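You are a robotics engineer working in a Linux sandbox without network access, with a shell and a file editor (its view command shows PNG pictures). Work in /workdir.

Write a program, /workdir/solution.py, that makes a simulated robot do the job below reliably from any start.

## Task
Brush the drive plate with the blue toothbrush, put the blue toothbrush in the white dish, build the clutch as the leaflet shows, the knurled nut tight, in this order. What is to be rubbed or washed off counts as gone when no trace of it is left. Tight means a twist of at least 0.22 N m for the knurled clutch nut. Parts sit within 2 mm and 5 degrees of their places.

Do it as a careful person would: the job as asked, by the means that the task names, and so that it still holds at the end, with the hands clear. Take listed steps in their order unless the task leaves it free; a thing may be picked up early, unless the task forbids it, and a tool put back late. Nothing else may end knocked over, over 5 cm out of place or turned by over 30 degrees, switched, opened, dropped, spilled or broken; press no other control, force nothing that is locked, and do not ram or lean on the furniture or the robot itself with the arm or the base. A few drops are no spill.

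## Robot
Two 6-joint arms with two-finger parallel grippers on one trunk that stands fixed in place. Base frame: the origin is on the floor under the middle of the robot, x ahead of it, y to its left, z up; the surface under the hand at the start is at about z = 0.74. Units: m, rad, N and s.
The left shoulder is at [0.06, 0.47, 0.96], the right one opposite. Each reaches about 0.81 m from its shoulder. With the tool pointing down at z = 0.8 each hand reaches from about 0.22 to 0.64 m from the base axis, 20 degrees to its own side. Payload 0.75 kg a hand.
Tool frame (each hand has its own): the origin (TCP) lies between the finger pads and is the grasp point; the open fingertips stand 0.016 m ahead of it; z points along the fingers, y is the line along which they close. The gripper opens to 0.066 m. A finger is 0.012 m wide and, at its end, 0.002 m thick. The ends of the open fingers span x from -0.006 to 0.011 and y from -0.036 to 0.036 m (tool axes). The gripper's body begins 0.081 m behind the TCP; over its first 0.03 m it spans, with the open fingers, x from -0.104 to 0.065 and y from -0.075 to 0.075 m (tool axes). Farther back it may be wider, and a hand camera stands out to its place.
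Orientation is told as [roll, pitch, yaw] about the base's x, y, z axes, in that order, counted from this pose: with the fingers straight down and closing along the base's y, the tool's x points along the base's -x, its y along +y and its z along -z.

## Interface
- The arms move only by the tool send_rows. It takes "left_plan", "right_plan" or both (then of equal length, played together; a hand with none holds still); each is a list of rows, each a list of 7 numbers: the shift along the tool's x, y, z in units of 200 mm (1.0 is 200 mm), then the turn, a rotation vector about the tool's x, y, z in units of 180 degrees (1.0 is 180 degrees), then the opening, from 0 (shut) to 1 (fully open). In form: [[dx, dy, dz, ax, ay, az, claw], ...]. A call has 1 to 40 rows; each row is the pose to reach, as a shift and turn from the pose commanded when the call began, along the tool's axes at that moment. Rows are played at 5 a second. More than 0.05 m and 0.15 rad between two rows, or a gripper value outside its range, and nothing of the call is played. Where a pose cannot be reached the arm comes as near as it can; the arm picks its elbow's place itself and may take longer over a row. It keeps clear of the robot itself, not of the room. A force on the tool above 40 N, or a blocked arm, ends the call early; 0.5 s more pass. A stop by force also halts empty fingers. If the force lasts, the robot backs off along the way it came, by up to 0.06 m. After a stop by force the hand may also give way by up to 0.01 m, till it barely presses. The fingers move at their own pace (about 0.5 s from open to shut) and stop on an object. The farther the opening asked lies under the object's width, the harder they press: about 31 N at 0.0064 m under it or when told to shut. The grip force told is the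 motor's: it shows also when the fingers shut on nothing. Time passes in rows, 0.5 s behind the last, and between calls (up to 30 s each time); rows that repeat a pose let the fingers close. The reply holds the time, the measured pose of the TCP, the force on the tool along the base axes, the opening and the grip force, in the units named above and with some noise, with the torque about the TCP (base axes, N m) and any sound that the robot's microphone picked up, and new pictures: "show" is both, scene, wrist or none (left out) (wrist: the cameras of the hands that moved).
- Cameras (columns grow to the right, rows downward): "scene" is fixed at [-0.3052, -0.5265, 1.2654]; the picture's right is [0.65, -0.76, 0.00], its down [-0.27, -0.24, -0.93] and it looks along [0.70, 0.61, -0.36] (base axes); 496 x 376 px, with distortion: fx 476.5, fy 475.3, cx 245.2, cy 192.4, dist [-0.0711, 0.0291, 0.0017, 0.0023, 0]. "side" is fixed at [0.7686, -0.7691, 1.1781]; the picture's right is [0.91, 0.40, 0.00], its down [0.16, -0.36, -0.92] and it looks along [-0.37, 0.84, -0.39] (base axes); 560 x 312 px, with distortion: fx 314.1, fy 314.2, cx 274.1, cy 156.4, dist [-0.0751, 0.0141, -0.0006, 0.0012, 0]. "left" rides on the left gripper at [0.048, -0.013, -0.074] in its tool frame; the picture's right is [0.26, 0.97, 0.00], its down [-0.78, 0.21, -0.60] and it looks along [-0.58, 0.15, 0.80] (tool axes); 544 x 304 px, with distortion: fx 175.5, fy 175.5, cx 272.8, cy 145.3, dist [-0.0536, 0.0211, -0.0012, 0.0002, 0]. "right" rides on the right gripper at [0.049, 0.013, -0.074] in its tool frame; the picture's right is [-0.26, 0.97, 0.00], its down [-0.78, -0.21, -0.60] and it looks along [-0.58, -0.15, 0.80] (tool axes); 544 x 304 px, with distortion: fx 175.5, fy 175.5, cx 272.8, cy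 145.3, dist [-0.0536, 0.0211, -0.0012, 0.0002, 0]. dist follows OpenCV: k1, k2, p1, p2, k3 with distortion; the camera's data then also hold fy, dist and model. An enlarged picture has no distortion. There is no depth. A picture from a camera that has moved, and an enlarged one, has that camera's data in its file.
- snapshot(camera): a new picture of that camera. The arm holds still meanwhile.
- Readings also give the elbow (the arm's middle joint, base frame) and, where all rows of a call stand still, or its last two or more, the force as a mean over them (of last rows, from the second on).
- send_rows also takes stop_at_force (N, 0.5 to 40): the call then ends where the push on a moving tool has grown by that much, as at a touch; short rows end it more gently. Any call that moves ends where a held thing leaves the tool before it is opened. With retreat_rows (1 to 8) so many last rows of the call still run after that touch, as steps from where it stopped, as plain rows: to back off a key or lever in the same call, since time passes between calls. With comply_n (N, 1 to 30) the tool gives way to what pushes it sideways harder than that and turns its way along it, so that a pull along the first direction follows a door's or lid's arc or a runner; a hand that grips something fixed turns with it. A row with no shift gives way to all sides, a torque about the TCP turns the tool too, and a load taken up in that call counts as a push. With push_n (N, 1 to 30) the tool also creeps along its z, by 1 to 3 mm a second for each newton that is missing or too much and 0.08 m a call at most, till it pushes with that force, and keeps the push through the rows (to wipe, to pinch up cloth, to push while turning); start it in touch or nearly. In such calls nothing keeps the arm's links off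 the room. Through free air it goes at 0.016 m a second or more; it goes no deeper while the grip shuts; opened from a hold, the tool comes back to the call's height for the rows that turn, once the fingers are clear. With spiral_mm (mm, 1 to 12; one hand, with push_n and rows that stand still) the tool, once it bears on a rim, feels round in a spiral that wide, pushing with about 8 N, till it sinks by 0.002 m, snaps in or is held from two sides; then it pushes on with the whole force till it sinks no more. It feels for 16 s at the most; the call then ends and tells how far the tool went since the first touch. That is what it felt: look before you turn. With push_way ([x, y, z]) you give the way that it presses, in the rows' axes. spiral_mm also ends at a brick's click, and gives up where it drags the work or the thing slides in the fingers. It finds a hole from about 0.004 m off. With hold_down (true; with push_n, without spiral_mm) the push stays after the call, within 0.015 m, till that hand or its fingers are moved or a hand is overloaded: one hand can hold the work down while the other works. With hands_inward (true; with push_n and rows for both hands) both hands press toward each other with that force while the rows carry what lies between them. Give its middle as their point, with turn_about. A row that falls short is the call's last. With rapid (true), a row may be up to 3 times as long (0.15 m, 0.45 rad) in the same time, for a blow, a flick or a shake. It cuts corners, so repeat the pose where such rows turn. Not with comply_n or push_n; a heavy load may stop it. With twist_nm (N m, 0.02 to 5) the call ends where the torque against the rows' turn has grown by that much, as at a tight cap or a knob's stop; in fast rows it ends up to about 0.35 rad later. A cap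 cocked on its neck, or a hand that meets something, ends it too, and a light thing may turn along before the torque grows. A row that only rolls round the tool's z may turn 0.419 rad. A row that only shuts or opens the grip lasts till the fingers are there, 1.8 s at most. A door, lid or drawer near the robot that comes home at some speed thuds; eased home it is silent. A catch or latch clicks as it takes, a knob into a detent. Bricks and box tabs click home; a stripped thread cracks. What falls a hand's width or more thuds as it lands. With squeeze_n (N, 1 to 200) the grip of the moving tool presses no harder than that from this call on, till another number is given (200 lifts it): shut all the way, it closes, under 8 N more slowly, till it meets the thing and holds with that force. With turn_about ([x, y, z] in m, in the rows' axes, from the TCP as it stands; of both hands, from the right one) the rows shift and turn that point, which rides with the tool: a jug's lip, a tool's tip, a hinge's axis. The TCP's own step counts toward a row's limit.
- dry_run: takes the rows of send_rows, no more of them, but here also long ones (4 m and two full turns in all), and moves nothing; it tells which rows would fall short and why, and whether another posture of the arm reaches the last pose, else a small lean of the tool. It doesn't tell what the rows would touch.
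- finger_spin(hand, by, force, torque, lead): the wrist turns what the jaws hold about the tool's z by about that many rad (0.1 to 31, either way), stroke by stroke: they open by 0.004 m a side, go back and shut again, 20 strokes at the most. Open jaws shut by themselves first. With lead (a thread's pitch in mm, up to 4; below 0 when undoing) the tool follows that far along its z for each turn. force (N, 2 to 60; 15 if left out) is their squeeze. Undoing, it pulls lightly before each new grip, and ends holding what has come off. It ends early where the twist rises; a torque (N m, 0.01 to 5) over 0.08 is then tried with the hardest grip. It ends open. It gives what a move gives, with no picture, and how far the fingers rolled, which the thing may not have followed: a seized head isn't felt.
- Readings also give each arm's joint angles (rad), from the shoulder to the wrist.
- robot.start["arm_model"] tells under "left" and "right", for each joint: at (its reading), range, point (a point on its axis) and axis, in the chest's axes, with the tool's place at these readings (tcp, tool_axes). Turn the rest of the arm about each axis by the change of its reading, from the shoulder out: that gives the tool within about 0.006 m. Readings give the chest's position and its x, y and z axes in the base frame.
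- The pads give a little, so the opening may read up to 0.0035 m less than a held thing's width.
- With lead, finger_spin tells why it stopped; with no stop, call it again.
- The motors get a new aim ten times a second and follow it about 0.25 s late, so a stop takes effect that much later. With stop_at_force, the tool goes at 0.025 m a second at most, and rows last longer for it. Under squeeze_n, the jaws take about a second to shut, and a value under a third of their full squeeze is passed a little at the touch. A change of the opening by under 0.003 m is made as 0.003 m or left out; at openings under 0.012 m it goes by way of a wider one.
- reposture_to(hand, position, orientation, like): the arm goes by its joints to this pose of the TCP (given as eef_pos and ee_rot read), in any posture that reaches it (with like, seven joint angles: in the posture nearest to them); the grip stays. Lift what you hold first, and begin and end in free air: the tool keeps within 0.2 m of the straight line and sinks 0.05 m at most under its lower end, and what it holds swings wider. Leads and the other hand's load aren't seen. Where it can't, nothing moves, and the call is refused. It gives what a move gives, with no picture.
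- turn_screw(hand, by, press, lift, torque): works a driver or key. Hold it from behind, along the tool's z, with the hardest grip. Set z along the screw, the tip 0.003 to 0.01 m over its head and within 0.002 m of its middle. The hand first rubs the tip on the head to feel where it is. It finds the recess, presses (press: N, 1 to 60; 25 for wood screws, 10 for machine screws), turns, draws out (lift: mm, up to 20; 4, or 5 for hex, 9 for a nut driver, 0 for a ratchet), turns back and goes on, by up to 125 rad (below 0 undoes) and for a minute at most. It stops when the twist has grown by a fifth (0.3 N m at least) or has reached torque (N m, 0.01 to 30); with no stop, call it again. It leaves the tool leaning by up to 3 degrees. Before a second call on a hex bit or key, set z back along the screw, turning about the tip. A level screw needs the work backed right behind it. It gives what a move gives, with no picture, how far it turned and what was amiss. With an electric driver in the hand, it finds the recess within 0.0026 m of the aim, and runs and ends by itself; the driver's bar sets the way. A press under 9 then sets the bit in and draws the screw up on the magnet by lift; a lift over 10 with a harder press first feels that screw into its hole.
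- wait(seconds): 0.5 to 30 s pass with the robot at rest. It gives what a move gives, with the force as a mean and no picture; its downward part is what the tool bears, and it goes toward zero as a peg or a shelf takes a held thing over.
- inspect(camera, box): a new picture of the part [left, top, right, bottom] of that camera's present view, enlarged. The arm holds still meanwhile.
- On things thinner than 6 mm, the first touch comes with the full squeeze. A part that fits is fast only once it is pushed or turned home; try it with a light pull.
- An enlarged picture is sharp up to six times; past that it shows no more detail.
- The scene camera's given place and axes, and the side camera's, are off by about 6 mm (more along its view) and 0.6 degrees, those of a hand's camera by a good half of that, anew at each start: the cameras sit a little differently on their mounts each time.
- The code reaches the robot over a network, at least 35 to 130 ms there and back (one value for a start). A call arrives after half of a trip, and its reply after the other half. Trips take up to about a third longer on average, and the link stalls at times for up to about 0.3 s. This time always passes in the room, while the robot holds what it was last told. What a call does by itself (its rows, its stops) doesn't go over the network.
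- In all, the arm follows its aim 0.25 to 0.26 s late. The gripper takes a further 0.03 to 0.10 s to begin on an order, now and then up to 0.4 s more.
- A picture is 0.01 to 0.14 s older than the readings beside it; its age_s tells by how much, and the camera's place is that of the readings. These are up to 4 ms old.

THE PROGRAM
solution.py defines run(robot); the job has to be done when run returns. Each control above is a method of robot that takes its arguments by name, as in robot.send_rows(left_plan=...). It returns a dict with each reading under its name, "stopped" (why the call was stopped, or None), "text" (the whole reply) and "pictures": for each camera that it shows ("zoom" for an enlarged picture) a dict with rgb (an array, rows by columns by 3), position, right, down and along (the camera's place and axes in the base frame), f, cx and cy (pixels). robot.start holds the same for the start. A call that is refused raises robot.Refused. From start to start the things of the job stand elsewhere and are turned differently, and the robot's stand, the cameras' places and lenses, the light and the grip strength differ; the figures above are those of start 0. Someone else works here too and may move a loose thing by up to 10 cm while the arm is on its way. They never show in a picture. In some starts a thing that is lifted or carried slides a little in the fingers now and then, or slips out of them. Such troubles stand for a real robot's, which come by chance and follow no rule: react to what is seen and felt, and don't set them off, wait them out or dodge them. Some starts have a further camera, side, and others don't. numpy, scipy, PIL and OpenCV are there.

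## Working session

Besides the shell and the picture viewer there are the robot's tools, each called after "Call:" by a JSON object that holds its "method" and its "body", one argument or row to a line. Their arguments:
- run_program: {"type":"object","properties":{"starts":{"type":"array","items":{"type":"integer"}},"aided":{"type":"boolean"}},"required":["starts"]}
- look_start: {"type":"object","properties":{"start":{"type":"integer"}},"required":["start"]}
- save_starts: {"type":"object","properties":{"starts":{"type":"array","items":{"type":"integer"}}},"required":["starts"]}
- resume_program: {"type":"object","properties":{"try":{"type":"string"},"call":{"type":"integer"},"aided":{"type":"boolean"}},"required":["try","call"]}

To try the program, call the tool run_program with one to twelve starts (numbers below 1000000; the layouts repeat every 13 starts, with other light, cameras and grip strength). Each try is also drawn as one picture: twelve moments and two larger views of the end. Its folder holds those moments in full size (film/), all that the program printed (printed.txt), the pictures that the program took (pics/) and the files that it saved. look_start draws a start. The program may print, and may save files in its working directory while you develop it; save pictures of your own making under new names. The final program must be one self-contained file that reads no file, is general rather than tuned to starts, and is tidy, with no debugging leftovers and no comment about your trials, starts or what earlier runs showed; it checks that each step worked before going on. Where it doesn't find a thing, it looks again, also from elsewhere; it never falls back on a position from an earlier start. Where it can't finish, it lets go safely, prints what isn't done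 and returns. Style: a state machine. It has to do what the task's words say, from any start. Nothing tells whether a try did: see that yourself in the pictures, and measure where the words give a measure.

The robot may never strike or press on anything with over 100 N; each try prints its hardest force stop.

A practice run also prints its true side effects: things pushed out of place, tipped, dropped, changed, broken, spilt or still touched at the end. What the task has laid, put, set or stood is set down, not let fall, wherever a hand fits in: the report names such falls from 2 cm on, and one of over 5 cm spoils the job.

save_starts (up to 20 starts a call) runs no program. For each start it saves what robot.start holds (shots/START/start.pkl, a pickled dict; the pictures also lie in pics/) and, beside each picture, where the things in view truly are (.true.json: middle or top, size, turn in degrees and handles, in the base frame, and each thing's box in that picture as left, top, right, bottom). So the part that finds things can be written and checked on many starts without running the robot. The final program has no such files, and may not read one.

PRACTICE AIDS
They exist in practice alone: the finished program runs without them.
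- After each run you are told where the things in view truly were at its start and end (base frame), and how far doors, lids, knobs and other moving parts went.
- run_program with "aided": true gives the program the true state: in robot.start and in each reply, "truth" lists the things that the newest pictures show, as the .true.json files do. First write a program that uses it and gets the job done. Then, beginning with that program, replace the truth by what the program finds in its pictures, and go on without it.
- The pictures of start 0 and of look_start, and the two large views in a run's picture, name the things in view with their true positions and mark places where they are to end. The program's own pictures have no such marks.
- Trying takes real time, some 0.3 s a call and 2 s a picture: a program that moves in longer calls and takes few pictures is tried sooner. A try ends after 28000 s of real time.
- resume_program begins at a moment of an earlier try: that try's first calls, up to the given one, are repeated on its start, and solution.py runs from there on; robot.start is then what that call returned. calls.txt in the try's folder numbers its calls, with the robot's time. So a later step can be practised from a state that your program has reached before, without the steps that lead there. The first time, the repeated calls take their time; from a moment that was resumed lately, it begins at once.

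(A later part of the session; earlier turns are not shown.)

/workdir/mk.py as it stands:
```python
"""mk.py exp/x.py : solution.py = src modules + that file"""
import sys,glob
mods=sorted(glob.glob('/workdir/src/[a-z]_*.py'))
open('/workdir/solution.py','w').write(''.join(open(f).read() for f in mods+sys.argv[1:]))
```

```bash
cd /workdir && cat src/k_hand.py src/l_team.py
```

```text
# ----------------------------------------------------------------------------- a hand at work

class Mishap(Exception):
    """A step went wrong in a way that a fresh look may mend."""


class Search:
    """Where an opening may be, given the places at which a part has met its rim."""

    GRID = np.stack(np.meshgrid(*[np.arange(-4, 4.01, 0.2)] * 2), -1) * MM

    def __init__(self, window):
        self.window = window
        self.belief = (1 + np.sum(self.GRID ** 2, -1) / MM ** 2) ** -2.0

    def missed(self, place):
        self.belief *= 1 - 0.85 * np.exp(-np.sum((self.GRID - place) ** 2, -1) / self.window ** 2)

    def best(self):
        chance = cv2.GaussianBlur(self.belief, (0, 0), 0.6 * self.window / (0.2 * MM))
        return np.r_[self.GRID[np.unravel_index(np.argmax(chance), chance.shape)], 0]


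PLAIN_SHARE = {PLATE: 0.6, BRUSH: 0.93}       # a fit that finds this much of the outline needs no rival


class Hand(Arm):
    """An arm at work: it looks at things, takes them and sets them down."""

    def __init__(self, robot, name, world):
        super().__init__(robot, name)
        self.world, self.calibration = world, Calibration(self)
        self.held = None            # the thing in the hand
        self.hold = None            # the grip that was chosen for it
        self.grasp = None           # the tool's pose in that thing's frame, as last seen

    # -- travelling

    def bulk(self):
        """Points on the hand and on what it holds, in the tool frame."""
        points = np.r_[finger_points(max(self.width, self.claw * OPENING)), BODY]
        return np.r_[points, move(inv(self.grasp), self.held.kind.points)] if self.held else points

    def travel(self, T):
        """Go to a pose, as low as is safe but over everything on the way."""
        points = self.bulk()
        poses = [self.tool_at(q) for q in [self.goal] + self.sweep(self.joints_for(T))]
        lifts = np.pad([self.world.lift(move(P, points)) for P in poses], 1, "edge")
        way = [self.raised(P, lifts[k:k + 3].max()) for k, P in enumerate(poses)]
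        route = self.line(way[0], 15 * MM) + [self.joints_for(way[0])] * int(lifts[0] > 10 * MM)
        for start, end in zip(way, way[1:]):
            route += self.line(end, 40 * MM, start)
        route += [route[-1]] * int(lifts[-1] > 10 * MM) + self.line(T, 12 * MM, way[-1])
        self.need(self.send(route + route[-1:], learn=length(route[-1] - self.goal)))

    def need(self, arrived):
        """Raise a mishap if a move was cut short or the held thing has gone."""
        if self.held and (self.width < 0.5 * self.hold.width or self.says("left the tool")):
            lost = self.let_go()
            self.world.drop(lost)
            raise Mishap(f"the {lost.kind.name} slipped out of the hand")
        if not arrived:
            raise Mishap(f"the {self.name} arm was stopped")

    def park(self):
        side = np.sign(self.chain.shoulder[1])
        self.travel(pose(self.chain.shoulder + [0.32 if self.held else 0.24, 0.04 * side, -0.02], leaning(0.15 * side, 0)))

    def view_pose(self, point, distance, turn=0.0, lean=0.0):
        """A pose from which the camera sees a point behind the fingers."""
        home, points = self.bearing(point), self.bulk()
        for farther in (0, 0.03, 0.06):
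            for angle in sorted(np.arange(-0.3, 1.1, 0.05), key=lambda angle: abs(angle - lean)):
                R = rot(polar(angle, home - np.pi / 2)) @ leaning(home + turn, 0)
                ray = unit(R @ [-0.3, self.mount[1, 3] * (40 if self.held else -5), 1.0])
                T = pose(point - ray * (distance + farther) - R @ self.mount[:3, 3], R)
                if self.strain(T) < 4 and self.world.clearance(move(T, points)) >= 20 * MM:
                    return T
        return None

    def view(self, point, distance, turn=0.0, lean=0.0):
        """Go where the camera sees a point; False if there is no such place."""
        self.claw = self.claw if self.held else 1.0
        T = self.view_pose(point, distance, turn, lean)
        if T is not None:
            self.travel(T)
        return T is not None

    # -- looking

    def picture(self, points, margin=0.0, of_held=False):
        """A picture enlarged round points in the room, with the fingers and a brush in them struck out."""
        points = (points[:, None] + polar(margin, spokes(4))).reshape(-1, 3)
        view = self.look(move(inv(self.tool @ self.mount), points))
        mask_fingers(view, self.width, self.mount)
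        if self.held and self.held.kind is BRUSH and not of_held:
            mask(view, move(inv(self.grasp @ self.mount), BRUSH.points))
        return view

    def camera(self, view):
        return self.tool_at(view.q) @ self.mount

    def hiders(self, view, thing):
        """What may hide a thing, with its pose in the camera."""
        back = inv(self.camera(view))
        near = [(other.kind.shape, back @ other.T) for other in self.world.things
                if other is not thing and other.kind.shape.solids
                and length(other.middle - thing.middle) < other.kind.radius + thing.kind.radius + 0.02]
        if self.held and self.held is not thing:
            near.append((self.held.kind.shape, inv(self.grasp @ self.mount)))
        return near

    def learn_mount(self, least):
        """Find how the camera sits on the hand, from the fingers at two openings.
        False if less than that share of their outline shows, or the two pictures disagree."""
        T, sights = inv(self.mount), []
        for width in (0.6 * OPENING, OPENING):
            self.grip(width)
            shape = finger_shape(self.width, self.mount)
            sights.append((self.look(move(T, shape.rows[:, :3]), 0.3), shape))

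        def guess(view, shape):
            matches = [view.match(shape, shifted(T, UP * depth), 0.14 * view.f, blur=1.5)
                       for depth in np.arange(-21, 22, 3) * MM]
            return pose(max(matches, key=lambda match: match[0])[1][:3, 3], T[:3, :3])

        fits = max(([refine(shape, start, [(view, np.eye(4), [])], scatter(8 * MM, 0.01), 10, T)
                     for view, shape in sights] for start in [guess(*sight) for sight in sights]),
                   key=lambda fits: fits[0].share + fits[1].share)
        self.note("mount", *sights[0], fits[0])
        self.note("mount", *sights[1], fits[1])
        if min(fit.share for fit in fits) < least or length((fits[0].T - fits[1].T)[:3, 3]) > 1.8 * MM:
            return False
        for fit in fits:
            self.calibration.add_mount(fit)
        return True

    def seek(self, view, thing, doubt, turn):
        """Fit a thing that may be this far off its pose to a picture."""
        spread = self.calibration.doubt(view, thing.T, thing.spot) + thing.spread(doubt, turn)
        fit = locate(view, thing.kind.shape, inv(self.camera(view)) @ thing.T,
                     spread + scatter(2.5 * MM, DEG) * thing.landmark, self.hiders(view, thing))
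        if thing.kind in DISCS and thing.level is None and other_disc(view, thing.kind, fit.T):
            fit.share = 0.0
        return fit

    def credit(self, view, thing, doubt, turn):
        """How much a picture speaks for a thing, and its pose there. A loose fit needs much of the outline in view."""
        fit = self.seek(view, thing, doubt, turn)
        if thing.kind is BRUSH and not brush_colours(view, fit.T, thing.lying):
            fit.share = 0.0
        in_view = 1.0 if thing.level else fit.count / (0.4 * len(thing.kind.shape.rows))
        return min(fit.share, in_view), self.camera(view) @ fit.T

    def hunt(self, view, kind, place):
        """The thing that best fits a wide picture, if one may have fallen round a place."""
        for other in self.world.all(kind):
            if not other.fitted:
                mask(view, move(inv(self.camera(view)), other.points))
        camera = self.camera(view)
        matches = [view.match(kind.shape, inv(camera) @ T, 110, blur=2.0, step=2)
                   for height in np.arange(4, 80, 14) * MM
                   for T, _ in Thing(kind, flat(*place[:2], TABLE + height)).postures(0.0, 0.8)]
        credit, T = max((self.credit(view, Thing(kind, camera @ T, None), 8 * MM, np.pi)
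                         for _, T in sorted(matches, key=lambda match: -match[0])[:5]), key=lambda found: found[0])
        return [Thing(kind, T, None)] if credit > 0.5 else []

    def sight(self, thing, doubt, turn, view=None):
        """Look at a thing that may be this far off its pose, and correct the pose.
        A landmark also improves the calibration. False if the thing is not there."""
        calibration = self.calibration
        view = view or self.picture(thing.points, 3 * doubt + 3 * MM)
        fit = self.seek(view, thing, doubt, turn)
        self.note("sight", view, thing.kind, fit, thing.T)
        if fit.share < 0.5 or fit.count < 20:
            return False
        if thing.landmark:
            if thing.spot not in calibration.spots:
                thing.spot = Spot(self.camera(view) @ fit.T, thing.level)
            calibration.add(view, thing.spot, fit)
            fit = refine(thing.kind.shape, fit.T, [(view, np.eye(4), self.hiders(view, thing))],
                         calibration.doubt(view, thing.spot.T, thing.spot), 2,
                         inv(self.camera(view)) @ thing.spot.T)
        thing.T = self.camera(view) @ fit.T
        if thing.level is not None and not (thing.lying or thing.kind is BRUSH):
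            thing.T = flat(*(thing.middle - UP * thing.kind.height / 2), yaw_of(thing.T))
        return True

    def recognise(self, thing, aside=0.0, lean=0.0):
        """Look at a thing from close by, in whichever way it may lie; False if it is not there."""
        if not self.view(thing.middle, 0.12 + 0.8 * min(thing.kind.radius, 0.1), aside, lean):
            return False
        doubt, enough = (8 * MM, PLAIN_SHARE.get(thing.kind, 0.8)) if thing.level else (14 * MM, 0.9)
        turn = np.pi if thing.kind in LANDMARKS and not thing.known else 8 * DEG
        view, thing.spot = self.picture(thing.points, 3 * doubt + 3 * MM), None
        for other in self.world.all(SPRING) if thing.kind is SPRING else []:
            if other is not thing and other.fitted:
                mask(view, move(inv(self.camera(view)), other.points))
        before, best, needed = (thing.T, thing.level), None, 0.0
        for thing.T, thing.level in [before] + thing.postures(self.bearing(thing.middle)):
            share, _ = self.credit(view, thing, doubt, turn)
            if share > max(needed + 0.07 * (thing.level != before[1]), 0.5 if thing.level else 0.7):
                best, needed = (thing.T, thing.level), share + 0.05
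                if share > enough:
                    break
        thing.T, thing.level = best or before
        if not (self.sight(thing, doubt, turn, view) and best):
            thing.T, thing.level = before
            return False
        on_table = flat(*thing.T[:2, 3], TABLE, yaw_of(thing.T))
        if thing.level is None and thing.sits_in(on_table):
            thing.T, thing.level = on_table, TABLE
        if thing.rest and not thing.rest.known and thing.level:
            self.see_rest(view, thing)
        thing.known = True
        return True

    def see_rest(self, view, disc):
        """Find how the rest under a disc is turned."""
        rest, camera = disc.rest, self.camera(view)
        rest.T = flat(*disc.T[:2, 3], disc.T[2, 3] - REST, yaw_of(rest.T))
        fit = locate(view, rest.kind.shape, inv(camera) @ rest.T,
                     scatter(np.array([2, 2, 0.5]) * MM, np.array([0.3, 0.3, 6]) * DEG), self.hiders(view, rest))
        self.note("sight", view, rest.kind, fit, rest.T)
        T = camera @ fit.T if fit.share > 0.5 else rest.T
        rest.T, rest.known = flat(*T[:2, 3], TABLE, yaw_of(T)), True

    def note(self, *what):
        pass

    def calibrate(self, thing, distance):
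        """Look at a thing from five sides, to find the errors in the arm's readings."""
        seen, doubt, turn = 0, 15 * MM, 5 * DEG
        for aside, lean, scale in ((0, 0, 1.1), (1.2, 0.3, 1), (-1.2, 0.15, 1), (0, 0.6, 1), (-0.3, 0.1, 0.9)):
            if self.view(thing.middle, distance * scale, aside, lean) and self.sight(thing, doubt, turn):
                seen, doubt, turn = seen + 1, 2 * MM, DEG
        return seen >= 4

    def check_hold(self, loose):
        """See how the thing lies in the hand; `loose` widens the search for it."""
        kind, G = self.held.kind, self.grasp
        self.held.T = self.tool @ inv(G)
        view = self.picture(self.held.points, 5 * MM * loose + 3 * MM, of_held=True)
        pads = carry(flat(*move(G, TIP), np.arctan2(-G[0, 1], G[1, 1])))
        turns = np.array([0.4, 1.5, 0.3] if kind is BRUSH else [0.4, 1, 2]) * DEG
        spread = pads @ scatter(np.array([1, 0.3, 0.5]) * MM, turns) @ pads.T
        fit, wide = (locate(view, kind.shape, inv(G @ self.mount), spread * scale ** 2, self.hiders(view, self.held))
                     for scale in (loose, 6))
        self.note("hold", view, kind, fit, self.held.T, wide)
        if wide.share > max(fit.share + 0.07, 0.55):
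            fit = wide
        if fit.share > 0.42 and fit.count > 12:
            self.grasp = inv(self.mount @ fit.T)

    # -- taking and setting down

    def reach(self, thing, grip, rise):
        """Bring the open fingers down from a height into place for a grip on a thing."""
        self.claw = grip.opening / OPENING
        self.travel(shifted(thing.T @ grip.T, UP * rise))
        if not self.sight(thing, 2 * MM, 1.5 * DEG):
            raise Mishap(f"the {thing.kind.name} is not where it was")
        T = thing.T @ grip.T
        self.need(self.poise(shifted(T, UP * 5 * MM), within=1.0 * MM))
        for attempt in range(5):
            self.need(self.stroke(shifted(T, -UP * 1.2 * MM * grip.flush), 9 * MM, not grip.flush))
            miss = self.miss(T)
            self.note("take", miss)
            if length(miss[:2]) < 1.5 * MM and (grip.flush or abs(miss[2]) < grip.slack):
                break

    def take(self, thing, grip):
        """Come down on a thing, close on it and lift it."""
        self.reach(thing, grip, thing.kind.height + 14 * MM)
        self.grip(0, 6, squeeze_n=200)
        G = inv(thing.T) @ self.tool
        self.note("closed", self.miss(thing.T @ grip.T))
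        if not -4 * MM < self.width - grip.width < 2.5 * MM:
            self.release(grip.opening, 30 * MM)
            raise Mishap(f"the fingers missed the {thing.kind.name}")
        self.held, self.hold = thing, grip
        self.grasp = G @ pose((0, (inv(G) @ grip.T)[1, 3], 0))
        self.world.things.remove(thing)
        self.burden(thing.kind.weight)
        self.need(self.slide(self.raised(thing.T @ grip.T, 35 * MM), 6 * MM))
        self.check_hold(2.5)

    def let_go(self):
        """Give the held thing back to the world, where the hand last had it."""
        thing, self.held = self.held, None
        thing.T, thing.spot, thing.rest, thing.level = self.tool @ inv(self.grasp), None, None, None
        self.world.things.append(thing)
        self.burden(-thing.kind.weight)
        return thing

    def release(self, opening, rise):
        """Open the fingers and draw the hand straight up."""
        if self.held:
            self.let_go()
        self.ease()
        self.grip(opening)
        self.slide(self.raised(self.tool, rise), 6 * MM)

    def held_miss(self, T):
        """By what the held thing is off from a pose."""
        return (self.tool @ inv(self.grasp))[:3, 3] - T[:3, 3]

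    def enter(self, gate, depth, window):
        """Peck the held part that deep past a rim that it meets at the pose `gate`; False if it will not go."""
        search, bias = Search(window), np.zeros(3)
        for _ in range(12):
            aim = search.best()
            self.need(self.stroke(shifted(gate, aim + bias - UP * (depth + 2.7 * MM)) @ self.grasp, depth + 8 * MM))
            miss = self.held_miss(gate)
            self.note("peck", miss, aim, bias)
            if miss[2] < -depth:
                return True
            search.missed(miss[:2])
            bias[:2] = np.clip(bias + 0.5 * (aim - miss), -1.5 * MM, 1.5 * MM)[:2]
        return False

    def settle(self, T):
        """Lower the held part to a pose until it bears; the height by which it stays short."""
        self.need(self.slide(shifted(T, -UP * 1.5 * MM) @ self.grasp, 3 * MM))
        for beyond in (3.5 * MM, 5.5 * MM):
            if self.held_miss(T)[2] > 1.5 * MM:
                self.need(self.slide(shifted(T, -UP * beyond) @ self.grasp, 3 * MM))
        self.note("settle", self.held_miss(T))
        return self.held_miss(T)[2]

    def set_down(self, place):
        """Stand the held thing in a place and let go of it."""
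        thing = self.held
        self.travel(shifted(place, UP * 20 * MM) @ self.grasp)
        self.check_hold(1.5)
        low = max(0.0, -move(self.grasp, finger_points(self.width))[:, 2].min())
        self.need(self.poise(shifted(place, UP * (low + 5 * MM)) @ self.grasp, within=1.5 * MM))
        self.need(self.stroke(shifted(place, UP * (low - 0.7 * MM)) @ self.grasp, 8 * MM))
        self.note("set", self.held_miss(place))
        self.release(self.width + 10 * MM, 40 * MM)
        thing.T = flat(*thing.T[:2, 3], place[2, 3], yaw_of(thing.T) - yaw_of(place)) @ pose(axes=place[:3, :3])
        thing.level = TABLE if tilt_of(place) < DEG else None


# ----------------------------------------------------------------------------- both hands

ROWS = (0.33, 0.5, 0.67)
SCANS = {"left": [(x, y) for y, way in ((0.56, 1), (0.27, -1), (-0.02, 1)) for x in ROWS[::way]],
         "right": [(x, y) for y, way in ((-0.33, 1), (-0.04, -1)) for x in ROWS[::way]]}
FIELD = np.array([[0.11, 0.2, 0], [0.11, -0.2, 0], [-0.11, 0.17, 0], [-0.11, -0.17, 0]])


class Team:
    """Both hands, of which one at a time is out over the table, and their search for things."""

    def __init__(self, robot):
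        self.world = World()
        self.planner = Planner(self.world)
        self.left, self.right = self.hands = [Hand(robot, name, self.world) for name in ("left", "right")]
        self.out = self.right

    def use(self, hand):
        if self.out is not hand:
            self.out.park()
            self.out = hand
        return hand

    def scan(self, hand, places=None, shift=(0, 0)):
        """Pictures from high over some places, or else over the hand's whole side of the table."""
        self.use(hand)
        points = [np.r_[np.add(place[:2], shift), TABLE] for place in (SCANS[hand.name] if places is None else places)]
        return [(hand, hand.picture(point + FIELD)) for point in points
                if hand.view(point, 0.34, -0.8 * hand.bearing(point), 0.15)]

    def take_stock(self, shots):
        """Enter what the pictures show of the things that are still missing; True if none is left."""
        charts = {height: Chart(shots, height) for height in {height for height, _ in STOCK.values()}}
        for kind, (height, _) in STOCK.items():
            missing = kind.count - len(self.world.all(kind))
            for thing in charts[height].things(kind, self.world)[:missing] if missing else []:
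                self.world.add(thing)
        self.world.ground = np.vstack([thing.points[:, :2] for thing in self.world.things if thing.kind is not LEAFLET])
        return all(len(self.world.all(kind)) == kind.count for kind in STOCK)

    def guesses(self, kind, shots, near):
        """The things of a kind that pictures may show: those lying flat, then those fallen near a place."""
        for height in {STOCK[kind][0], 4 * MM}:
            for thing in Chart(shots, height).things(kind, self.world)[:2]:
                thing.level = None if kind is BRUSH else thing.level
                yield thing
        for hand, view in shots if near is not None and kind in LANDMARKS else []:
            yield from hand.hunt(view, kind, near)

    def search(self, kind, hand, near=None):
        """Look for a thing round a place, and then all over the table."""
        other = self.right if hand is self.left else self.left
        rounds = [] if near is None else [(hand, [near], near), (hand, near + polar(0.12, spokes(4)), near)]
        for scanner, places, middle in rounds + [(hand, None, None), (other, None, None)]:
            for thing in self.guesses(kind, self.scan(scanner, places), middle):
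                self.world.add(thing)
                if scanner.recognise(thing):
                    return thing
                self.world.things.remove(thing)
        raise Mishap(f"no {kind.name} is to be found")

    def loose(self, kind):
        """The things of a kind that are not on the jig; they are sought if none is known."""
        things = [thing for thing in self.world.all(kind) if not thing.fitted]
        return things or [self.search(kind, self.out)]

    def find(self, hand, thing):
        """The thing as seen from close by, or the one that is found in its stead."""
        sides = [(0, 0)] if thing.level else [(0, 0), (0.9, 0.3), (-0.9, 0.2)]
        if any(self.use(hand).recognise(thing, *side) for side in sides):
            return thing
        self.world.things.remove(thing)
        try:
            return self.search(thing.kind, hand, thing.middle)
        except Mishap:
            self.world.things.append(thing)
            raise

    def align(self, by_left, by_right):
        """Make both arms agree on a point that they have seen."""
        ways = [np.cross(UP, by_left - hand.chain.shoulder)[:2] * sign for hand, sign in zip(self.hands, (1, -1))]
        angles = np.linalg.solve(np.column_stack(ways), (by_right - by_left)[:2])
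        if np.abs(angles).max() > 8 * DEG:
            raise Mishap("the arms do not agree on where the drive plate lies")
        turn, _ = [hand.calibration.swing(angle) for hand, angle in zip(self.hands, angles)]
        for thing in self.world.things:
            thing.T = turn @ thing.T

    def shift(self, thing, user, onward, limit=np.inf):
        """Move a part to where its user can work with it; False if that would cost more than the limit."""
        plans = {hand: self.planner.shift(hand, thing, user, onward, limit) for hand in self.hands if not hand.held}
        hand = min(plans, key=lambda hand: plans[hand][2])
        if plans[hand][2] >= limit:
            if limit == np.inf:
                raise Mishap(f"the {thing.kind.name} is out of reach")
            return False
        if tilt_of(plans[hand][1]) > LEAN / 2:
            self.find(hand, self.world.one(PLATE))
        thing = self.find(hand, thing)
        grip, place, cost = self.planner.shift(hand, thing, user, onward)
        if cost < np.inf:
            self.take(hand, thing, grip)
            hand.set_down(place)
            thing.moves += 1
        return True

    def take(self, hand, thing, grip):
        self.planner.failed.append(thing.T @ grip.T)
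        self.use(hand).take(thing, grip)
        self.planner.failed.pop()

    def put_down(self, hand):
        """Stand the held thing on a free part of the table."""
        spots = self.world.free_spots(hand.held, [hand.chain.shoulder])
        for spot in spots:
            place = self.planner.place_for(hand, [flat(*(spot + UP * MM), yaw) for yaw in HEADINGS], 30 * MM)
            if place is not None:
                return self.use(hand).set_down(shifted(place, -UP * MM))
        raise Mishap(f"there is no room for the {hand.held.kind.name}")
```

```bash
cd /workdir && cat src/j_plan.py; cat exp/dev3.py; cat mockall.sh
```

```text
# ----------------------------------------------------------------------------- grips

class Grip:
    """A way to hold a part: the tool's pose in the part's frame, and the openings for it."""

    def __init__(self, T, width, gap, cost=0.0, slack=1 * MM, flush=False):
        self.T, self.width, self.opening = T, width, min(width + 2 * gap, OPENING)
        self.cost = cost
        self.slack = slack          # by how much its height may be off
        self.flush = flush          # the fingertips stand on what the part lies on


def pinch(middle, heading, tilt, low):
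    """The tool's pose that has the pads' middle line at a point, and their ends at height low."""
    pad = finger_corners(0.0, 1)[[0, 1, 5, 4]] @ leaning(0, tilt).T
    pad[:, 2] += (lift := low - pad[:, 2].min())
    across = [a[0] + (b[0] - a[0]) * (middle[2] - a[2]) / (b[2] - a[2])
              for a, b in zip(pad, np.roll(pad, -1, 0)) if (a[2] - middle[2]) * (b[2] - middle[2]) < 0]
    return flat(middle[0], middle[1], 0, heading) @ pose((-np.mean(across), 0, lift), leaning(0, tilt))


TILTS = np.array([0, 10, 18, 25, 30, 35, 40, 45, 50]) * DEG
HEADINGS = spokes(24)

# For the round parts: width, room beside each finger, slack, and the choices of the fingertips'
# height, the height of the hold and their cost.
ROUND_GRIPS = {PLATE: (28.4, 9, 3, [(18, 28, 0)]), COVER: (40, 9, 1.5, [(5, 9, 0)]),
               NUT: (35, 9, 1.5, [(3.5, 9, 0)]), SPRING: (10.4, 8, 1.8, [(11, 17, 0), (15, 19, 1)])}
# For the discs: the inner and outer radius of the wall, at the tabs or teeth and between them.
WALL_GRIPS = {FRICTION: [(30.8, 54.45), (30.8, 49.45)], STEEL: [(26.65, 50), (30.35, 50)]}


def grips_for(thing):
    """All the ways to take a thing as it lies, the best first."""
    if thing.lying and thing.kind is SPRING:
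        hold = move(thing.T, UP * 15 * MM) - UP * SPRING.radius
        ground = inv(thing.T) @ flat(*hold, np.arctan2(thing.T[1, 2], thing.T[0, 2]) + np.pi)
        return [Grip(ground @ pinch((0, 0, SPRING.radius), 0, tilt, 1.5 * MM), 10.4 * MM, 8 * MM)
                for tilt in np.arange(35, 60, 5) * DEG]
    if thing.lying and thing.kind is BRUSH:
        head = move(thing.T, BRUSH_HEAD) * [1, 1, 0]
        ground = inv(thing.T) @ flat(*head[:2], TABLE, yaw_of(thing.T))
        return [Grip(ground @ pinch(UP * 7 * MM, heading, tilt, 0), 13 * MM, 8 * MM, flush=True)
                for tilt in TILTS[:5:2] for heading in spokes(2)]
    return usual_grips(thing.kind)


@cache
def usual_grips(kind):
    if kind is BRUSH:
        grips = [Grip(pinch(BRUSH_HOLD, heading, tilt, 11 * MM), 12 * MM, 10 * MM, tilt ** 2 + 2 * heading, 1.3 * MM)
                 for tilt in TILTS[:6] for heading in spokes(2)]
    elif kind in DISCS:
        grips = wall_grips(kind)
    else:
        width, gap, slack, holds = ROUND_GRIPS[kind]
        grips = [Grip(pinch((0, 0, hold * MM), heading, tilt, low * MM), width * MM, gap * MM,
                      cost + 2 * tilt ** 2, slack * MM)
                 for low, hold, cost in holds for tilt in TILTS for heading in HEADINGS]
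    return sorted(grips, key=lambda grip: grip.cost)


def wall_grips(kind):
    """A disc is too wide for the hand, so it is taken by its wall: one finger goes into its bore.
    The hold is sure only where the fingertips reach below the disc or stand square on the ground.
    At a tooth, only a well slanted finger keeps clear of the jig's stud."""
    below = max(1.2 * MM, 4 * MM - kind.height)
    for index, angle in enumerate(spokes(2 * round(2 * np.pi / kind.shape.period))):
        inner, outer = np.array(WALL_GRIPS[kind][index % 2]) * MM
        middle = polar((inner + outer) / 2, angle, kind.height / 2)
        for heading, tilt in product((angle + np.pi / 2, angle - np.pi / 2), TILTS):
            cost = 3 * (index % 2) + 2 * tilt ** 2 + 1.5 * (inner < 28 * MM and tilt < 33 * DEG)
            yield Grip(pinch(middle, heading, tilt, -below), outer - inner, 5.5 * MM, cost)
            yield Grip(pinch(middle, heading, tilt, 0), outer - inner, 5.5 * MM,
                       cost + 4 + AWKWARD * min(2.0, tilt / TILTS[1]), flush=True)


BRUSH_HOLD = np.array([67, 0, 17.5]) * MM       # over the bristles, so that they settle flat on the work
BRUSH_HEAD, BRUSH_TAIL = np.array([[70, 0, 13], [-95, 0, 22]]) * MM
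BRISTLES = np.array([67, 0, 5.3]) * MM
SCRUBBING = pose(axes=rot([0, -3.2 * DEG, 0])) @ pose(-BRISTLES)    # the brush, from the middle of the bristles
BRISTLE_RIM = np.array([(x, y, 0) for x in (-22, -11, 0, 11, 22) for y in (-6, 6)]) * MM
# The choices for a brush stroke: its radius on the plate, its angle off the wanted one, half its
# length, and the brush's turn from the arm's direction.
STROKES = np.array(list(product((34, 38, 42, 47, 52), (0, -12, 12, -24, 24), (16, 12, 9),
                                range(-135, 136, 15)))) * [MM, DEG, MM, DEG]


def righting_path(grasp):
    """The tool's poses that lay a fallen toothbrush on its bristles, with its head at the origin.
    From its side it is rolled. From its back it is stood on its tail, just past the upright,
    and swivels in the fingers as they sink."""
    if abs(grasp[2, 1]) > 0.7:
        axes = rot([0, -4 * DEG, 0]) @ rot([-54 * DEG * np.sign(grasp[1, 2]), 0, 0])
        return np.array([pose(UP * 15 * MM, axes) @ pose(-BRUSH_HEAD) @ grasp])
    pitches = np.linspace(82, 8, 25) * DEG
    poses = [pose((-0.175, 0, 0), rot([0, -pitch, 0])) @ pose(-BRUSH_TAIL) for pitch in pitches]
    axes = (poses[0] @ grasp)[:3, :3]
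    tilt = np.arctan2(-axes[0, 2], -axes[2, 2])
    return np.array([pose(move(T, BRUSH_HEAD) - UP * 5 * MM * np.sin(pitch), rot([0, -tilt * max(0, 1 - pitch / 1.25), 0]) @ axes)
                     @ pose(-move(inv(grasp), BRUSH_HEAD)) for T, pitch in zip(poses, pitches)])


class Planner:
    """Chooses grips, places and strokes that the arms can reach and that leave room for the hand."""

    def __init__(self, world):
        self.world = world
        self.failed = []            # poses of the tool at which a taking went wrong

    def cost(self, arm, T, width, rise, thing):
        """The cost of a pose of the tool that is come down on from a height. A stretched arm lands less surely."""
        cost = arm.strain(T)
        if cost < np.inf:
            cost += 0.3 * arm.strain(shifted(T, UP * rise)) + max(0.0, (arm.chain.stretch(T) - 0.545) / 0.025) ** 2
        if cost < np.inf:
            cost += self.world.crowding(T, width, thing)
        return cost

    def taking(self, arm, thing, grip):
        T = thing.T @ grip.T
        cost = grip.cost + self.cost(arm, T, grip.opening, 30 * MM, thing)
        if cost < np.inf and thing.kind in DISCS:
            tips = np.r_[finger_points(grip.opening, 12 * MM), finger_points(grip.width, 12 * MM)]
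            room = self.world.clearance(move(T, tips) + UP * 2.5 * MM * grip.flush, [thing], 3 * MM)
            cost += (2 - room / (1.5 * MM)) ** 2 if room > 0.5 * MM else np.inf
        return cost + sum(2 for other in self.failed if length(step_of(inv(T) @ other) / ALIKE) < 1)

    def taking_later(self, arm, thing):
        """The least cost of taking a thing once the clutch stands on the jig."""
        self.world.things.append(Thing(CLUTCH, self.world.one(JIG).T))
        cost = self.best(arm, thing, lambda grip: (0.0, None))[2]
        self.world.things.pop()
        return cost

    def placing(self, arm, thing, places, rise=30 * MM):
        """A function that tells for a grip on the thing the least cost of the places, and that place."""
        @cache
        def cost(numbers, width):
            return self.cost(arm, np.reshape(numbers, (4, 4)), width + 5 * MM, rise, thing)

        return cache(lambda grip: min(((cost(tuple((place @ grip.T).round(5).ravel()), grip.width), place)
                                       for place in places), key=lambda option: option[0], default=(np.inf, None)))

    def best(self, arm, thing, placing, limit=np.inf):
        """The best grip on a thing for placing it, the place, and their cost, if that is below the limit."""
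        best = None, None, np.inf
        for grip in grips_for(thing):
            if grip.cost >= limit:
                break
            if grip.cost + arm.strain(thing.T @ grip.T) < limit and grip.cost + placing(grip)[0] < limit:
                cost = self.taking(arm, thing, grip) + placing(grip)[0]
                if cost < limit:
                    best, limit = (grip, placing(grip)[1], cost), cost
        return best

    def place_for(self, hand, places, rise):
        """The best of the places for the thing as it lies in the hand; None if none will do."""
        costs = [self.cost(hand, place @ hand.grasp, hand.width + 5 * MM, rise, hand.held) for place in places]
        return places[int(np.argmin(costs))] if min(costs, default=np.inf) < np.inf else None

    def stands(self, thing, shoulders):
        """The poses in which a thing may be put by. A disc may also lean on the drive plate's rim,
        which leaves room for the fingertips beneath it."""
        stands = [flat(*spot) for spot in self.world.free_spots(thing, shoulders)]
        for plate in self.world.all(PLATE) if thing.kind in DISCS else []:
            for spot in self.world.free_spots(thing, shoulders, plate):
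                stands.append(pose(spot + UP * 50 * MM * LEAN, rot(unit(np.cross(plate.middle - spot, UP)) * LEAN)))
        return stands

    def shift(self, hand, thing, user, onward, limit=np.inf):
        """The grip and the place with which a hand best puts a part ready for its user, and their cost.
        onward(part, limit) tells the cost of the work that is to follow."""
        best, period = (None, None, np.inf), thing.kind.shape.period or HEADINGS[1]
        least = self.best(hand, thing, lambda grip: (0.0, None), limit)[2]
        for stand, first in product(self.stands(thing, [hand.chain.shoulder, user.chain.shoulder]),
                                    np.arange(0, period - 0.01, max(HEADINGS[1], period / 12))):
            if least >= limit:
                break
            places = [stand @ flat(0, 0, 0, yaw) for yaw in spokes(round(2 * np.pi / period), first)]
            self.world.things.remove(thing)
            later = onward(Thing(thing.kind, places[0]), limit - least)
            self.world.things.append(thing)
            if later < limit - least:
                placing = self.placing(hand, thing, [shifted(place, UP * MM) for place in places])
                grip, place, cost = self.best(hand, thing, placing, limit - later)
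                if grip:
                    best, limit = (grip, shifted(place, -UP * MM), later + cost), later + cost - 0.1
        return best

    def coaxing(self, hand, disc):
        """The grip, in the jig's frame, whose inner finger stands on the hub within the high side
        of a hanging disc, and draws that side over the hub's edge as it closes; None if there is none."""
        jig = self.world.one(JIG).T
        T, options = inv(jig) @ disc.T, []
        high = -T[:2, 3] - 40 * MM * T[:2, 2]
        for aside, side, tilt in product(np.array([0, -15, 15, -30, 30]) * DEG, (1, -1), TILTS):
            angle = np.arctan2(high[1], high[0]) + aside
            start = (WALL_GRIPS[disc.kind][0][0] - 3.5) * MM + T[:3, 3] @ polar(1, angle)
            pull, low = min(32 * MM - start, 16 * MM), HUB_TOP + 0.8 * MM
            grip = Grip(pinch(polar(start + pull + 15 * MM, angle, low + MM), angle + side * np.pi / 2, tilt, low),
                        30 * MM, pull, flush=True)
            options.append((self.cost(hand, jig @ grip.T, grip.opening, 30 * MM, disc) + 6 * aside ** 2 + tilt ** 2, grip))
        cost, grip = min(options, key=lambda option: option[0])
        return grip if cost < np.inf else None

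    def righting(self, hand, brush, grasp):
        """The cost of laying a fallen toothbrush on its bristles, and the best place for its head."""
        path = righting_path(grasp)[::-3]
        body = np.vstack([move(T, np.r_[BODY, WRIST]) for T in path])
        strip = np.mgrid[-185:32:12, -6:7:12, 4:5].reshape(3, -1).T * MM
        best, ground = (np.inf, None), outline_of(self.world.ground)
        for x, y, yaw in product(np.arange(0.2, 0.75, 0.02), np.arange(-0.6, 0.3, 0.02), HEADINGS):
            place, cost = flat(x, y, TABLE, yaw), 0.0
            if (min(cv2.pointPolygonTest(ground, end[:2], True) for end in move(place, strip[[0, -1]])) < -25 * MM
                    or any((cost := max(cost, hand.strain(place @ T, 2.3))) >= best[0] for T in path)):
                continue
            room = min(self.world.clearance(move(place, strip), [brush], floor=False),
                       self.world.clearance(move(place, body), [brush]))
            if room > 6 * MM:
                best = min(best, (cost + (20 * MM - room) / (4 * MM), place), key=lambda option: option[0])
        return best

    def rubbing(self, hand, plate, grasp):
        """The cost of a brush stroke on each eighth of the plate's place, from the arm's far side on."""
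        home = hand.bearing(plate.middle) - yaw_of(plate.T)
        return np.array([self.stroke(hand, plate, home + angle, grasp)[2] for angle in spokes(8, np.pi / 8)])

    def stroke(self, hand, plate, angle, grasp):
        """The tool's pose in the middle of a brush stroke near an angle on the plate, half its length,
        and its cost. Strokes swing about the shoulder, whose lag then tells how hard the bristles bear."""
        radius, off, half, aside = STROKES.T
        middle = move(plate.T, polar(radius, angle + off, FACE))
        home = np.arctan2(*(middle - hand.chain.shoulder).T[1::-1])
        way = polar(half, home + np.pi / 2)
        points = np.r_[finger_points(14 * MM), move(inv(grasp), BRUSH.points)]

        def from_hub(points):
            """How far from the plate's axis points that ride with the bristles come, in each stroke."""
            passed = ((middle - plate.middle)[:, None] + way[:, None] * [[-1], [0], [1]]) @ [[1], [1j], [0]]
            return np.abs(passed + np.exp(1j * (home + aside))[:, None, None] * (points @ [1, 1j, 0]))

        riding, swept = move(SCRUBBING @ grasp, points), from_hub(BRISTLE_RIM)
        costs = (off / 0.3) ** 2 + (16 * MM - half) / (10 * MM) + (swept.max((1, 2)) - 54 * MM).clip(0) / (12 * MM)
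        costs[swept.min((1, 2)) < 20.5 * MM] = np.inf
        costs[from_hub(riding[riding[:, 2] < PLATE.height]).min((1, 2)) < 18 * MM] = np.inf
        ignore, best = [plate] + self.world.all(BRUSH), (None, 0.0, AWKWARD)
        for k in np.argsort(costs):
            if costs[k] >= best[2]:
                break
            T = flat(*middle[k], home[k] + aside[k]) @ SCRUBBING @ grasp
            cost = costs[k] + hand.strain(T)
            if cost < best[2]:
                passed = np.vstack([move(T, points) + side * way[k] for side in (-1, 1)] + [move(T, BODY)])
                if self.world.clearance(passed + UP * 5 * MM, ignore) > 8 * MM:
                    best = T, half[k], cost
        return best

    def turns(self, hand, nut):
        """The grip on the nut that allows the longest turns, and the yaws from and to which it turns."""
        home, options = hand.bearing(nut.middle), []
        for tilt in TILTS:
            grasp, ends = pinch((0, 0, 9 * MM), 0, tilt, 3.5 * MM), []
            for way in (5 * DEG, -5 * DEG):
                yaw = home
                while abs(yaw - home) < 2.3 and self.cost(hand, flat(*nut.T[:3, 3], yaw + way) @ grasp,
                                                          NUT_OPENING, 10 * MM, nut) < 6:
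                    yaw += way
                ends.append(yaw)
            options.append((ends[0] - ends[1] - tilt, grasp, *ends))
        return max(options, key=lambda option: option[0])[1:]


ALIKE = np.repeat([10 * MM, 0.3], 3)        # poses that differ by less count as the same
NUT_OPENING = 46 * MM
LEAN = 4.3 * DEG            # of a disc that lies on the drive plate's rim

import re, pickle, time, builtins, traceback, sys
np.set_printoptions(precision=2,suppress=True,linewidth=170)
_out=open('out.txt','w')
def print(*a,**k): builtins.print(*a,**k,file=_out,flush=True)
NAMES={FRICTION:'friction disc',STEEL:'steel disc',PLATE:'drive plate',COVER:'spring cover',NUT:'knurled clutch nut',SPRING:'clutch spring',BRUSH:'blue toothbrush',BRUSH_REST:'brush rest',DISH:'brush dish'}
def truth(reply,name):
    t=reply.get('truth',[]); t=t if isinstance(t,list) else t['things']
    return [x for x in t if x['name']==name]
def mm(T): return np.r_[T[:3,3]*1e3,rotvec(T)/DEG]
def desc(arm,T): return 't%2.0f h%4.0f s%.3f'%(tilt_of(T)/DEG,wrap(np.arctan2(-T[0,1],T[1,1])-arm.bearing(T[:3,3]))/DEG,arm.chain.stretch(inv(arm.base)@T))
LOG=[]; MOVES=[]; TROUBLES=[]; BaseHand=Hand
class Spy:
    """keeps the truth of the last picture"""
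    opening=None
    def __init__(s,r): s.r=r; s.start=r.start; s.last={}; s.Refused=r.Refused
    def inspect(s,**k): s.last=s.r.inspect(**k); return s.last
    def __getattr__(s,n): return getattr(s.r,n)
class Hand(BaseHand):
    def read(self,reply):
        super().read(reply)
        odd=[l for l in reply.get('text','').split('\n') if l and not re.fullmatch(r'stops so far: \d+(, the hardest at \d+ N)?',l) and not l.startswith(('time','left_','right_','chest','left joints','right joints'))]
        if odd and reply is not self.robot.start: print('   TEXT',' | '.join(odd)[:200])
    def send(s,route,learn=None,**o):
        lag=s.lag.copy(); ok=super().send(route,learn,**o); MOVES.append(dict(hand=s.name,route=np.array(route),q=s.q,side=s.side.copy(),lag=lag,learn=learn,ok=ok,held=s.held and s.held.kind.name,force=s.force,aim=s.aim,t=s.reply['time'],by=sys._getframe(2).f_code.co_name)); return ok
    def keep(s,tag,v,items=(),**more):
        im=v.rgb[:,:,::-1].copy()
        for sh,T,col in items:
            _,px,_,w,_=v.outline(sh,T)
            for u in px[w>0][::2]: cv2.circle(im,tuple(np.round(u*16).astype(int)),10,col,-1,cv2.LINE_AA,4)
        cv2.imwrite('d%03d_%s.jpg'%(len(LOG),tag.replace(' ','')),im)
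        LOG.append(dict(tag=tag,hand=s.name,rgb=v.rgb,f=v.f,c=v.centre,told=v.told,q=v.q,width=s.width,M=s.mount,cam=s.camera(v),Ts=[i[1] for i in items],free=np.packbits(v.free),truth=s.robot.last.get('truth'),**more))
    def true(s,kind,T):
        ts=truth(s.robot.last,NAMES.get(kind,'-')); c=move(T,UP*kind.height/2)
        if not ts: return ''
        t=min(ts,key=lambda t:length(np.array(t.get('centre',t.get('top')))-c)); p=np.array(t.get('centre',t.get('top')))
        return 'T(%d,%d,%d) d%s y%d/%d t%s'%(*np.round((p-UP*TABLE)*1e3),np.round((c-p)*1e3).astype(int),t['yaw'],round(yaw_of(T)/DEG),t.get('tilt'))
    def note(s,what,*a):
        if what in('sight','hold'):
            v,kind,fit,T,*w=a; s.keep(what+'_'+kind.name,v,[(kind.shape,fit.T,(0,255,255))],prior=T,by=sys._getframe(2).f_code.co_name,share=fit.share)
            print('  %d %s %s %.2f %d'%(len(LOG)-1,what,kind.name,fit.share,fit.count),np.round(mm(inv(T)@s.camera(v)@fit.T),1),'w%.1f wide %.2f'%(s.width*1e3,w[0].share) if what=='hold' else '',s.true(kind,s.camera(v)@fit.T))
        elif what=='disc': print('  disc',a[0]*1e3,'yaw %.1f dip %.1f'%(a[1]/DEG,tilt_of(a[2])/DEG),s.force)
        elif what=='rub': print(' %.1f:%.1f/%.0f/%.0fN'%(a[0]*1e3,a[2]*1e3,a[1]*1e3,s.force[2]),end='')
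        elif what=='mount': s.keep('mount',a[0],[(a[1],a[2].T,(0,255,255))]); print('  mount %.2f'%a[2].share,step_of(inv(s.told_mount)@inv(a[2].T))[:3]*1e3)
        elif what=='tint': print('  tint',' '.join('%3.0f'%(x*1e3) for x in a[0]))
        else: print('  '+what,*[np.round(np.array(x)*1e3,1) for x in a],s.force,'w%.1f'%(s.width*1e3))
    def take(s,thing,grip):
        print('  grip',s.name,desc(s,thing.T@grip.T),'w%.0f'%(grip.width*1e3),'flush'*grip.flush); super().take(thing,grip)
class Dev(Job):
    def note(s,trouble):
        if not isinstance(trouble,Mishap): print(traceback.format_exc())
        TROUBLES.append(str(trouble))
        if TROUBLES[-6:].count(TROUBLES[-1])>=(3 if 'to be found' in TROUBLES[-1] else 5): raise KeyboardInterrupt
    def scan(s,hand,*a,**k):
        shots=super().scan(hand,*a,**k)
        for _,v in shots: hand.keep('survey',v)
        return shots
    def take_stock(s,shots):
        r=super().take_stock(shots); print('  stock',r,' '.join('%s(%d,%d)'%(t.kind.name[:6],*(t.T[:2,3]*1e3)) for t in s.world.things)); return r
def _traced(name):
    f=getattr(Job,name)
    def g(s,*a):
        print('\n=='[name not in('rub','inspect_plate'):],name,'t=%.0f'%max(h.reply['time'] for h in s.hands),'cpu %.0f'%time.process_time(),s.step[0].name if name in('take_part','fit_part') else ''); return f(s,*a)
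    setattr(Dev,name,g)
for _n in 'right_brush coax_disc clear_jig recover give_up finish calibrate_left calibrate_right survey take_brush turn_plate rub inspect_plate stow take_part fit_part check_seat tighten shift search put_down'.split(): _traced(_n)
_best=Planner.best
def _b(s,*a):
    r=_best(s,*a)
    if sys._getframe(1).f_code.co_name=='take_part': print('  cost %.1f'%r[2],end='')
    return r
Planner.best=_b
_stroke,_turns,_place=Planner.stroke,Planner.turns,Planner.place_for
def _s(s,hand,plate,angle,grasp):
    T,half,cost=_stroke(s,hand,plate,angle,grasp)
    if T is not None and sys._getframe(1).f_code.co_name=='rub': B=inv(plate.T)@T@inv(grasp); p=move(B,BRISTLES); a=np.arctan2(p[1],p[0]); print('  stroke want %.0f at %.0f r%.0f skew %.0f half %.0f rubcost %.1f'%(wrap(angle)/DEG,a/DEG,length(p[:2])*1e3,wrap(yaw_of(B)-a-np.pi/2,np.pi)/DEG,half*1e3,cost),desc(hand,T))
    return T,half,cost
def _t(s,hand,nut):
    g,a,b=_turns(s,hand,nut); print('  turns tilt %.0f range %.0f'%(tilt_of(g)/DEG,(a-b)/DEG)); return g,a,b
def _p(s,hand,places,rise):
    p=_place(s,hand,places,rise); print('  place',p is not None and desc(hand,p@hand.grasp)); return p
Planner.stroke,Planner.turns,Planner.place_for=_s,_t,_p
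def run(robot):
    j=Dev(Spy(robot))
    try: j.run()
    except BaseException: print(traceback.format_exc())
    finally: pickle.dump(dict(log=LOG,moves=MOVES,errors={a.name:a.errors for a in j.hands},start=robot.start),open('log.pkl','wb'))
_shift=Planner.shift
def _sh(s,hand,thing,user,onward,limit=np.inf):
    t=time.process_time(); g,p,c=_shift(s,hand,thing,user,onward,limit); print('  shiftplan',hand.name,thing.kind.name,'c %.1f'%c,p is not None and ('(%d,%d) lean %.0f'%(*(p[:2,3]*1e3),tilt_of(p)/DEG),desc(hand,p@g.T)),'cpu %.0f'%(time.process_time()-t)); return g,p,c
Planner.shift=_sh
_coax=Planner.coaxing
def _c(s,hand,disc):
    g=_coax(s,hand,disc); print('  coax',g and (desc(hand,s.world.one(JIG).T@g.T),'open %.0f'%(g.opening*1e3))); return g
Planner.coaxing=_c
python3 mk.py exp/dev3.py
for l in ${@:-0 1 2 3 4 5 6 7 8 9 10 11 12}; do echo $l; done | xargs -P 2 -I{} sh -c 'timeout 500 python3 mock.py {} > /tmp/mock_{}.log 2>&1'
for l in ${@:-0 1 2 3 4 5 6 7 8 9 10 11 12}; do tail -n 1 /tmp/mock_$l.log; grep -E 'turns|Trouble|shiftplan.*lean|== (turn_pl|put_down)|grip.* w(19|20|23|24)' /tmp/mock/$l/out.txt | sed -E 's/ +/ /g; s/cost [0-9.]+//; s/ (grip|shiftplan)//; s/s0\././g' | uniq | tr '\n' ';' | cut -c1-560; grep -oE ' cost [0-9.inf]+' /tmp/mock/$l/out.txt | awk '{printf "%s ",$2}'; echo; done
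```

```bash
cd /workdir && ./mockall.sh 2>&1 | grep -E '^[0-9]+ time|Trouble' | cut -c1-200; python3 mk.py exp/dev3.py
```

```text
0 time 705 calls 260 pics 116 KeyboardInterrupt
Trouble: no toothbrush is to be found.;
1 time 683 calls 257 pics 116 KeyboardInterrupt
Trouble: no toothbrush is to be found.;
2 time 702 calls 260 pics 116 KeyboardInterrupt
Trouble: no toothbrush is to be found.;
3 time 677 calls 256 pics 116 KeyboardInterrupt
Trouble: no toothbrush is to be found.;
4 time 679 calls 257 pics 116 KeyboardInterrupt
Trouble: no toothbrush is to be found.;
5 time 699 calls 260 pics 116 KeyboardInterrupt
Trouble: no toothbrush is to be found.;
6 time 680 calls 257 pics 116 KeyboardInterrupt
Trouble: no toothbrush is to be found.;
7 time 679 calls 257 pics 116 KeyboardInterrupt
Trouble: no toothbrush is to be found.;
8 time 668 calls 251 pics 116 KeyboardInterrupt
Trouble: no toothbrush is to be found.;
9 time 678 calls 257 pics 116 KeyboardInterrupt
Trouble: no toothbrush is to be found.;
10 time 665 calls 251 pics 116 KeyboardInterrupt
Trouble: no toothbrush is to be found.;
11 time 695 calls 257 pics 116 KeyboardInterrupt
Trouble: no toothbrush is to be found.;
12 time 697 calls 259 pics 116 KeyboardInterrupt
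Trouble: no toothbrush is to be found.;
```

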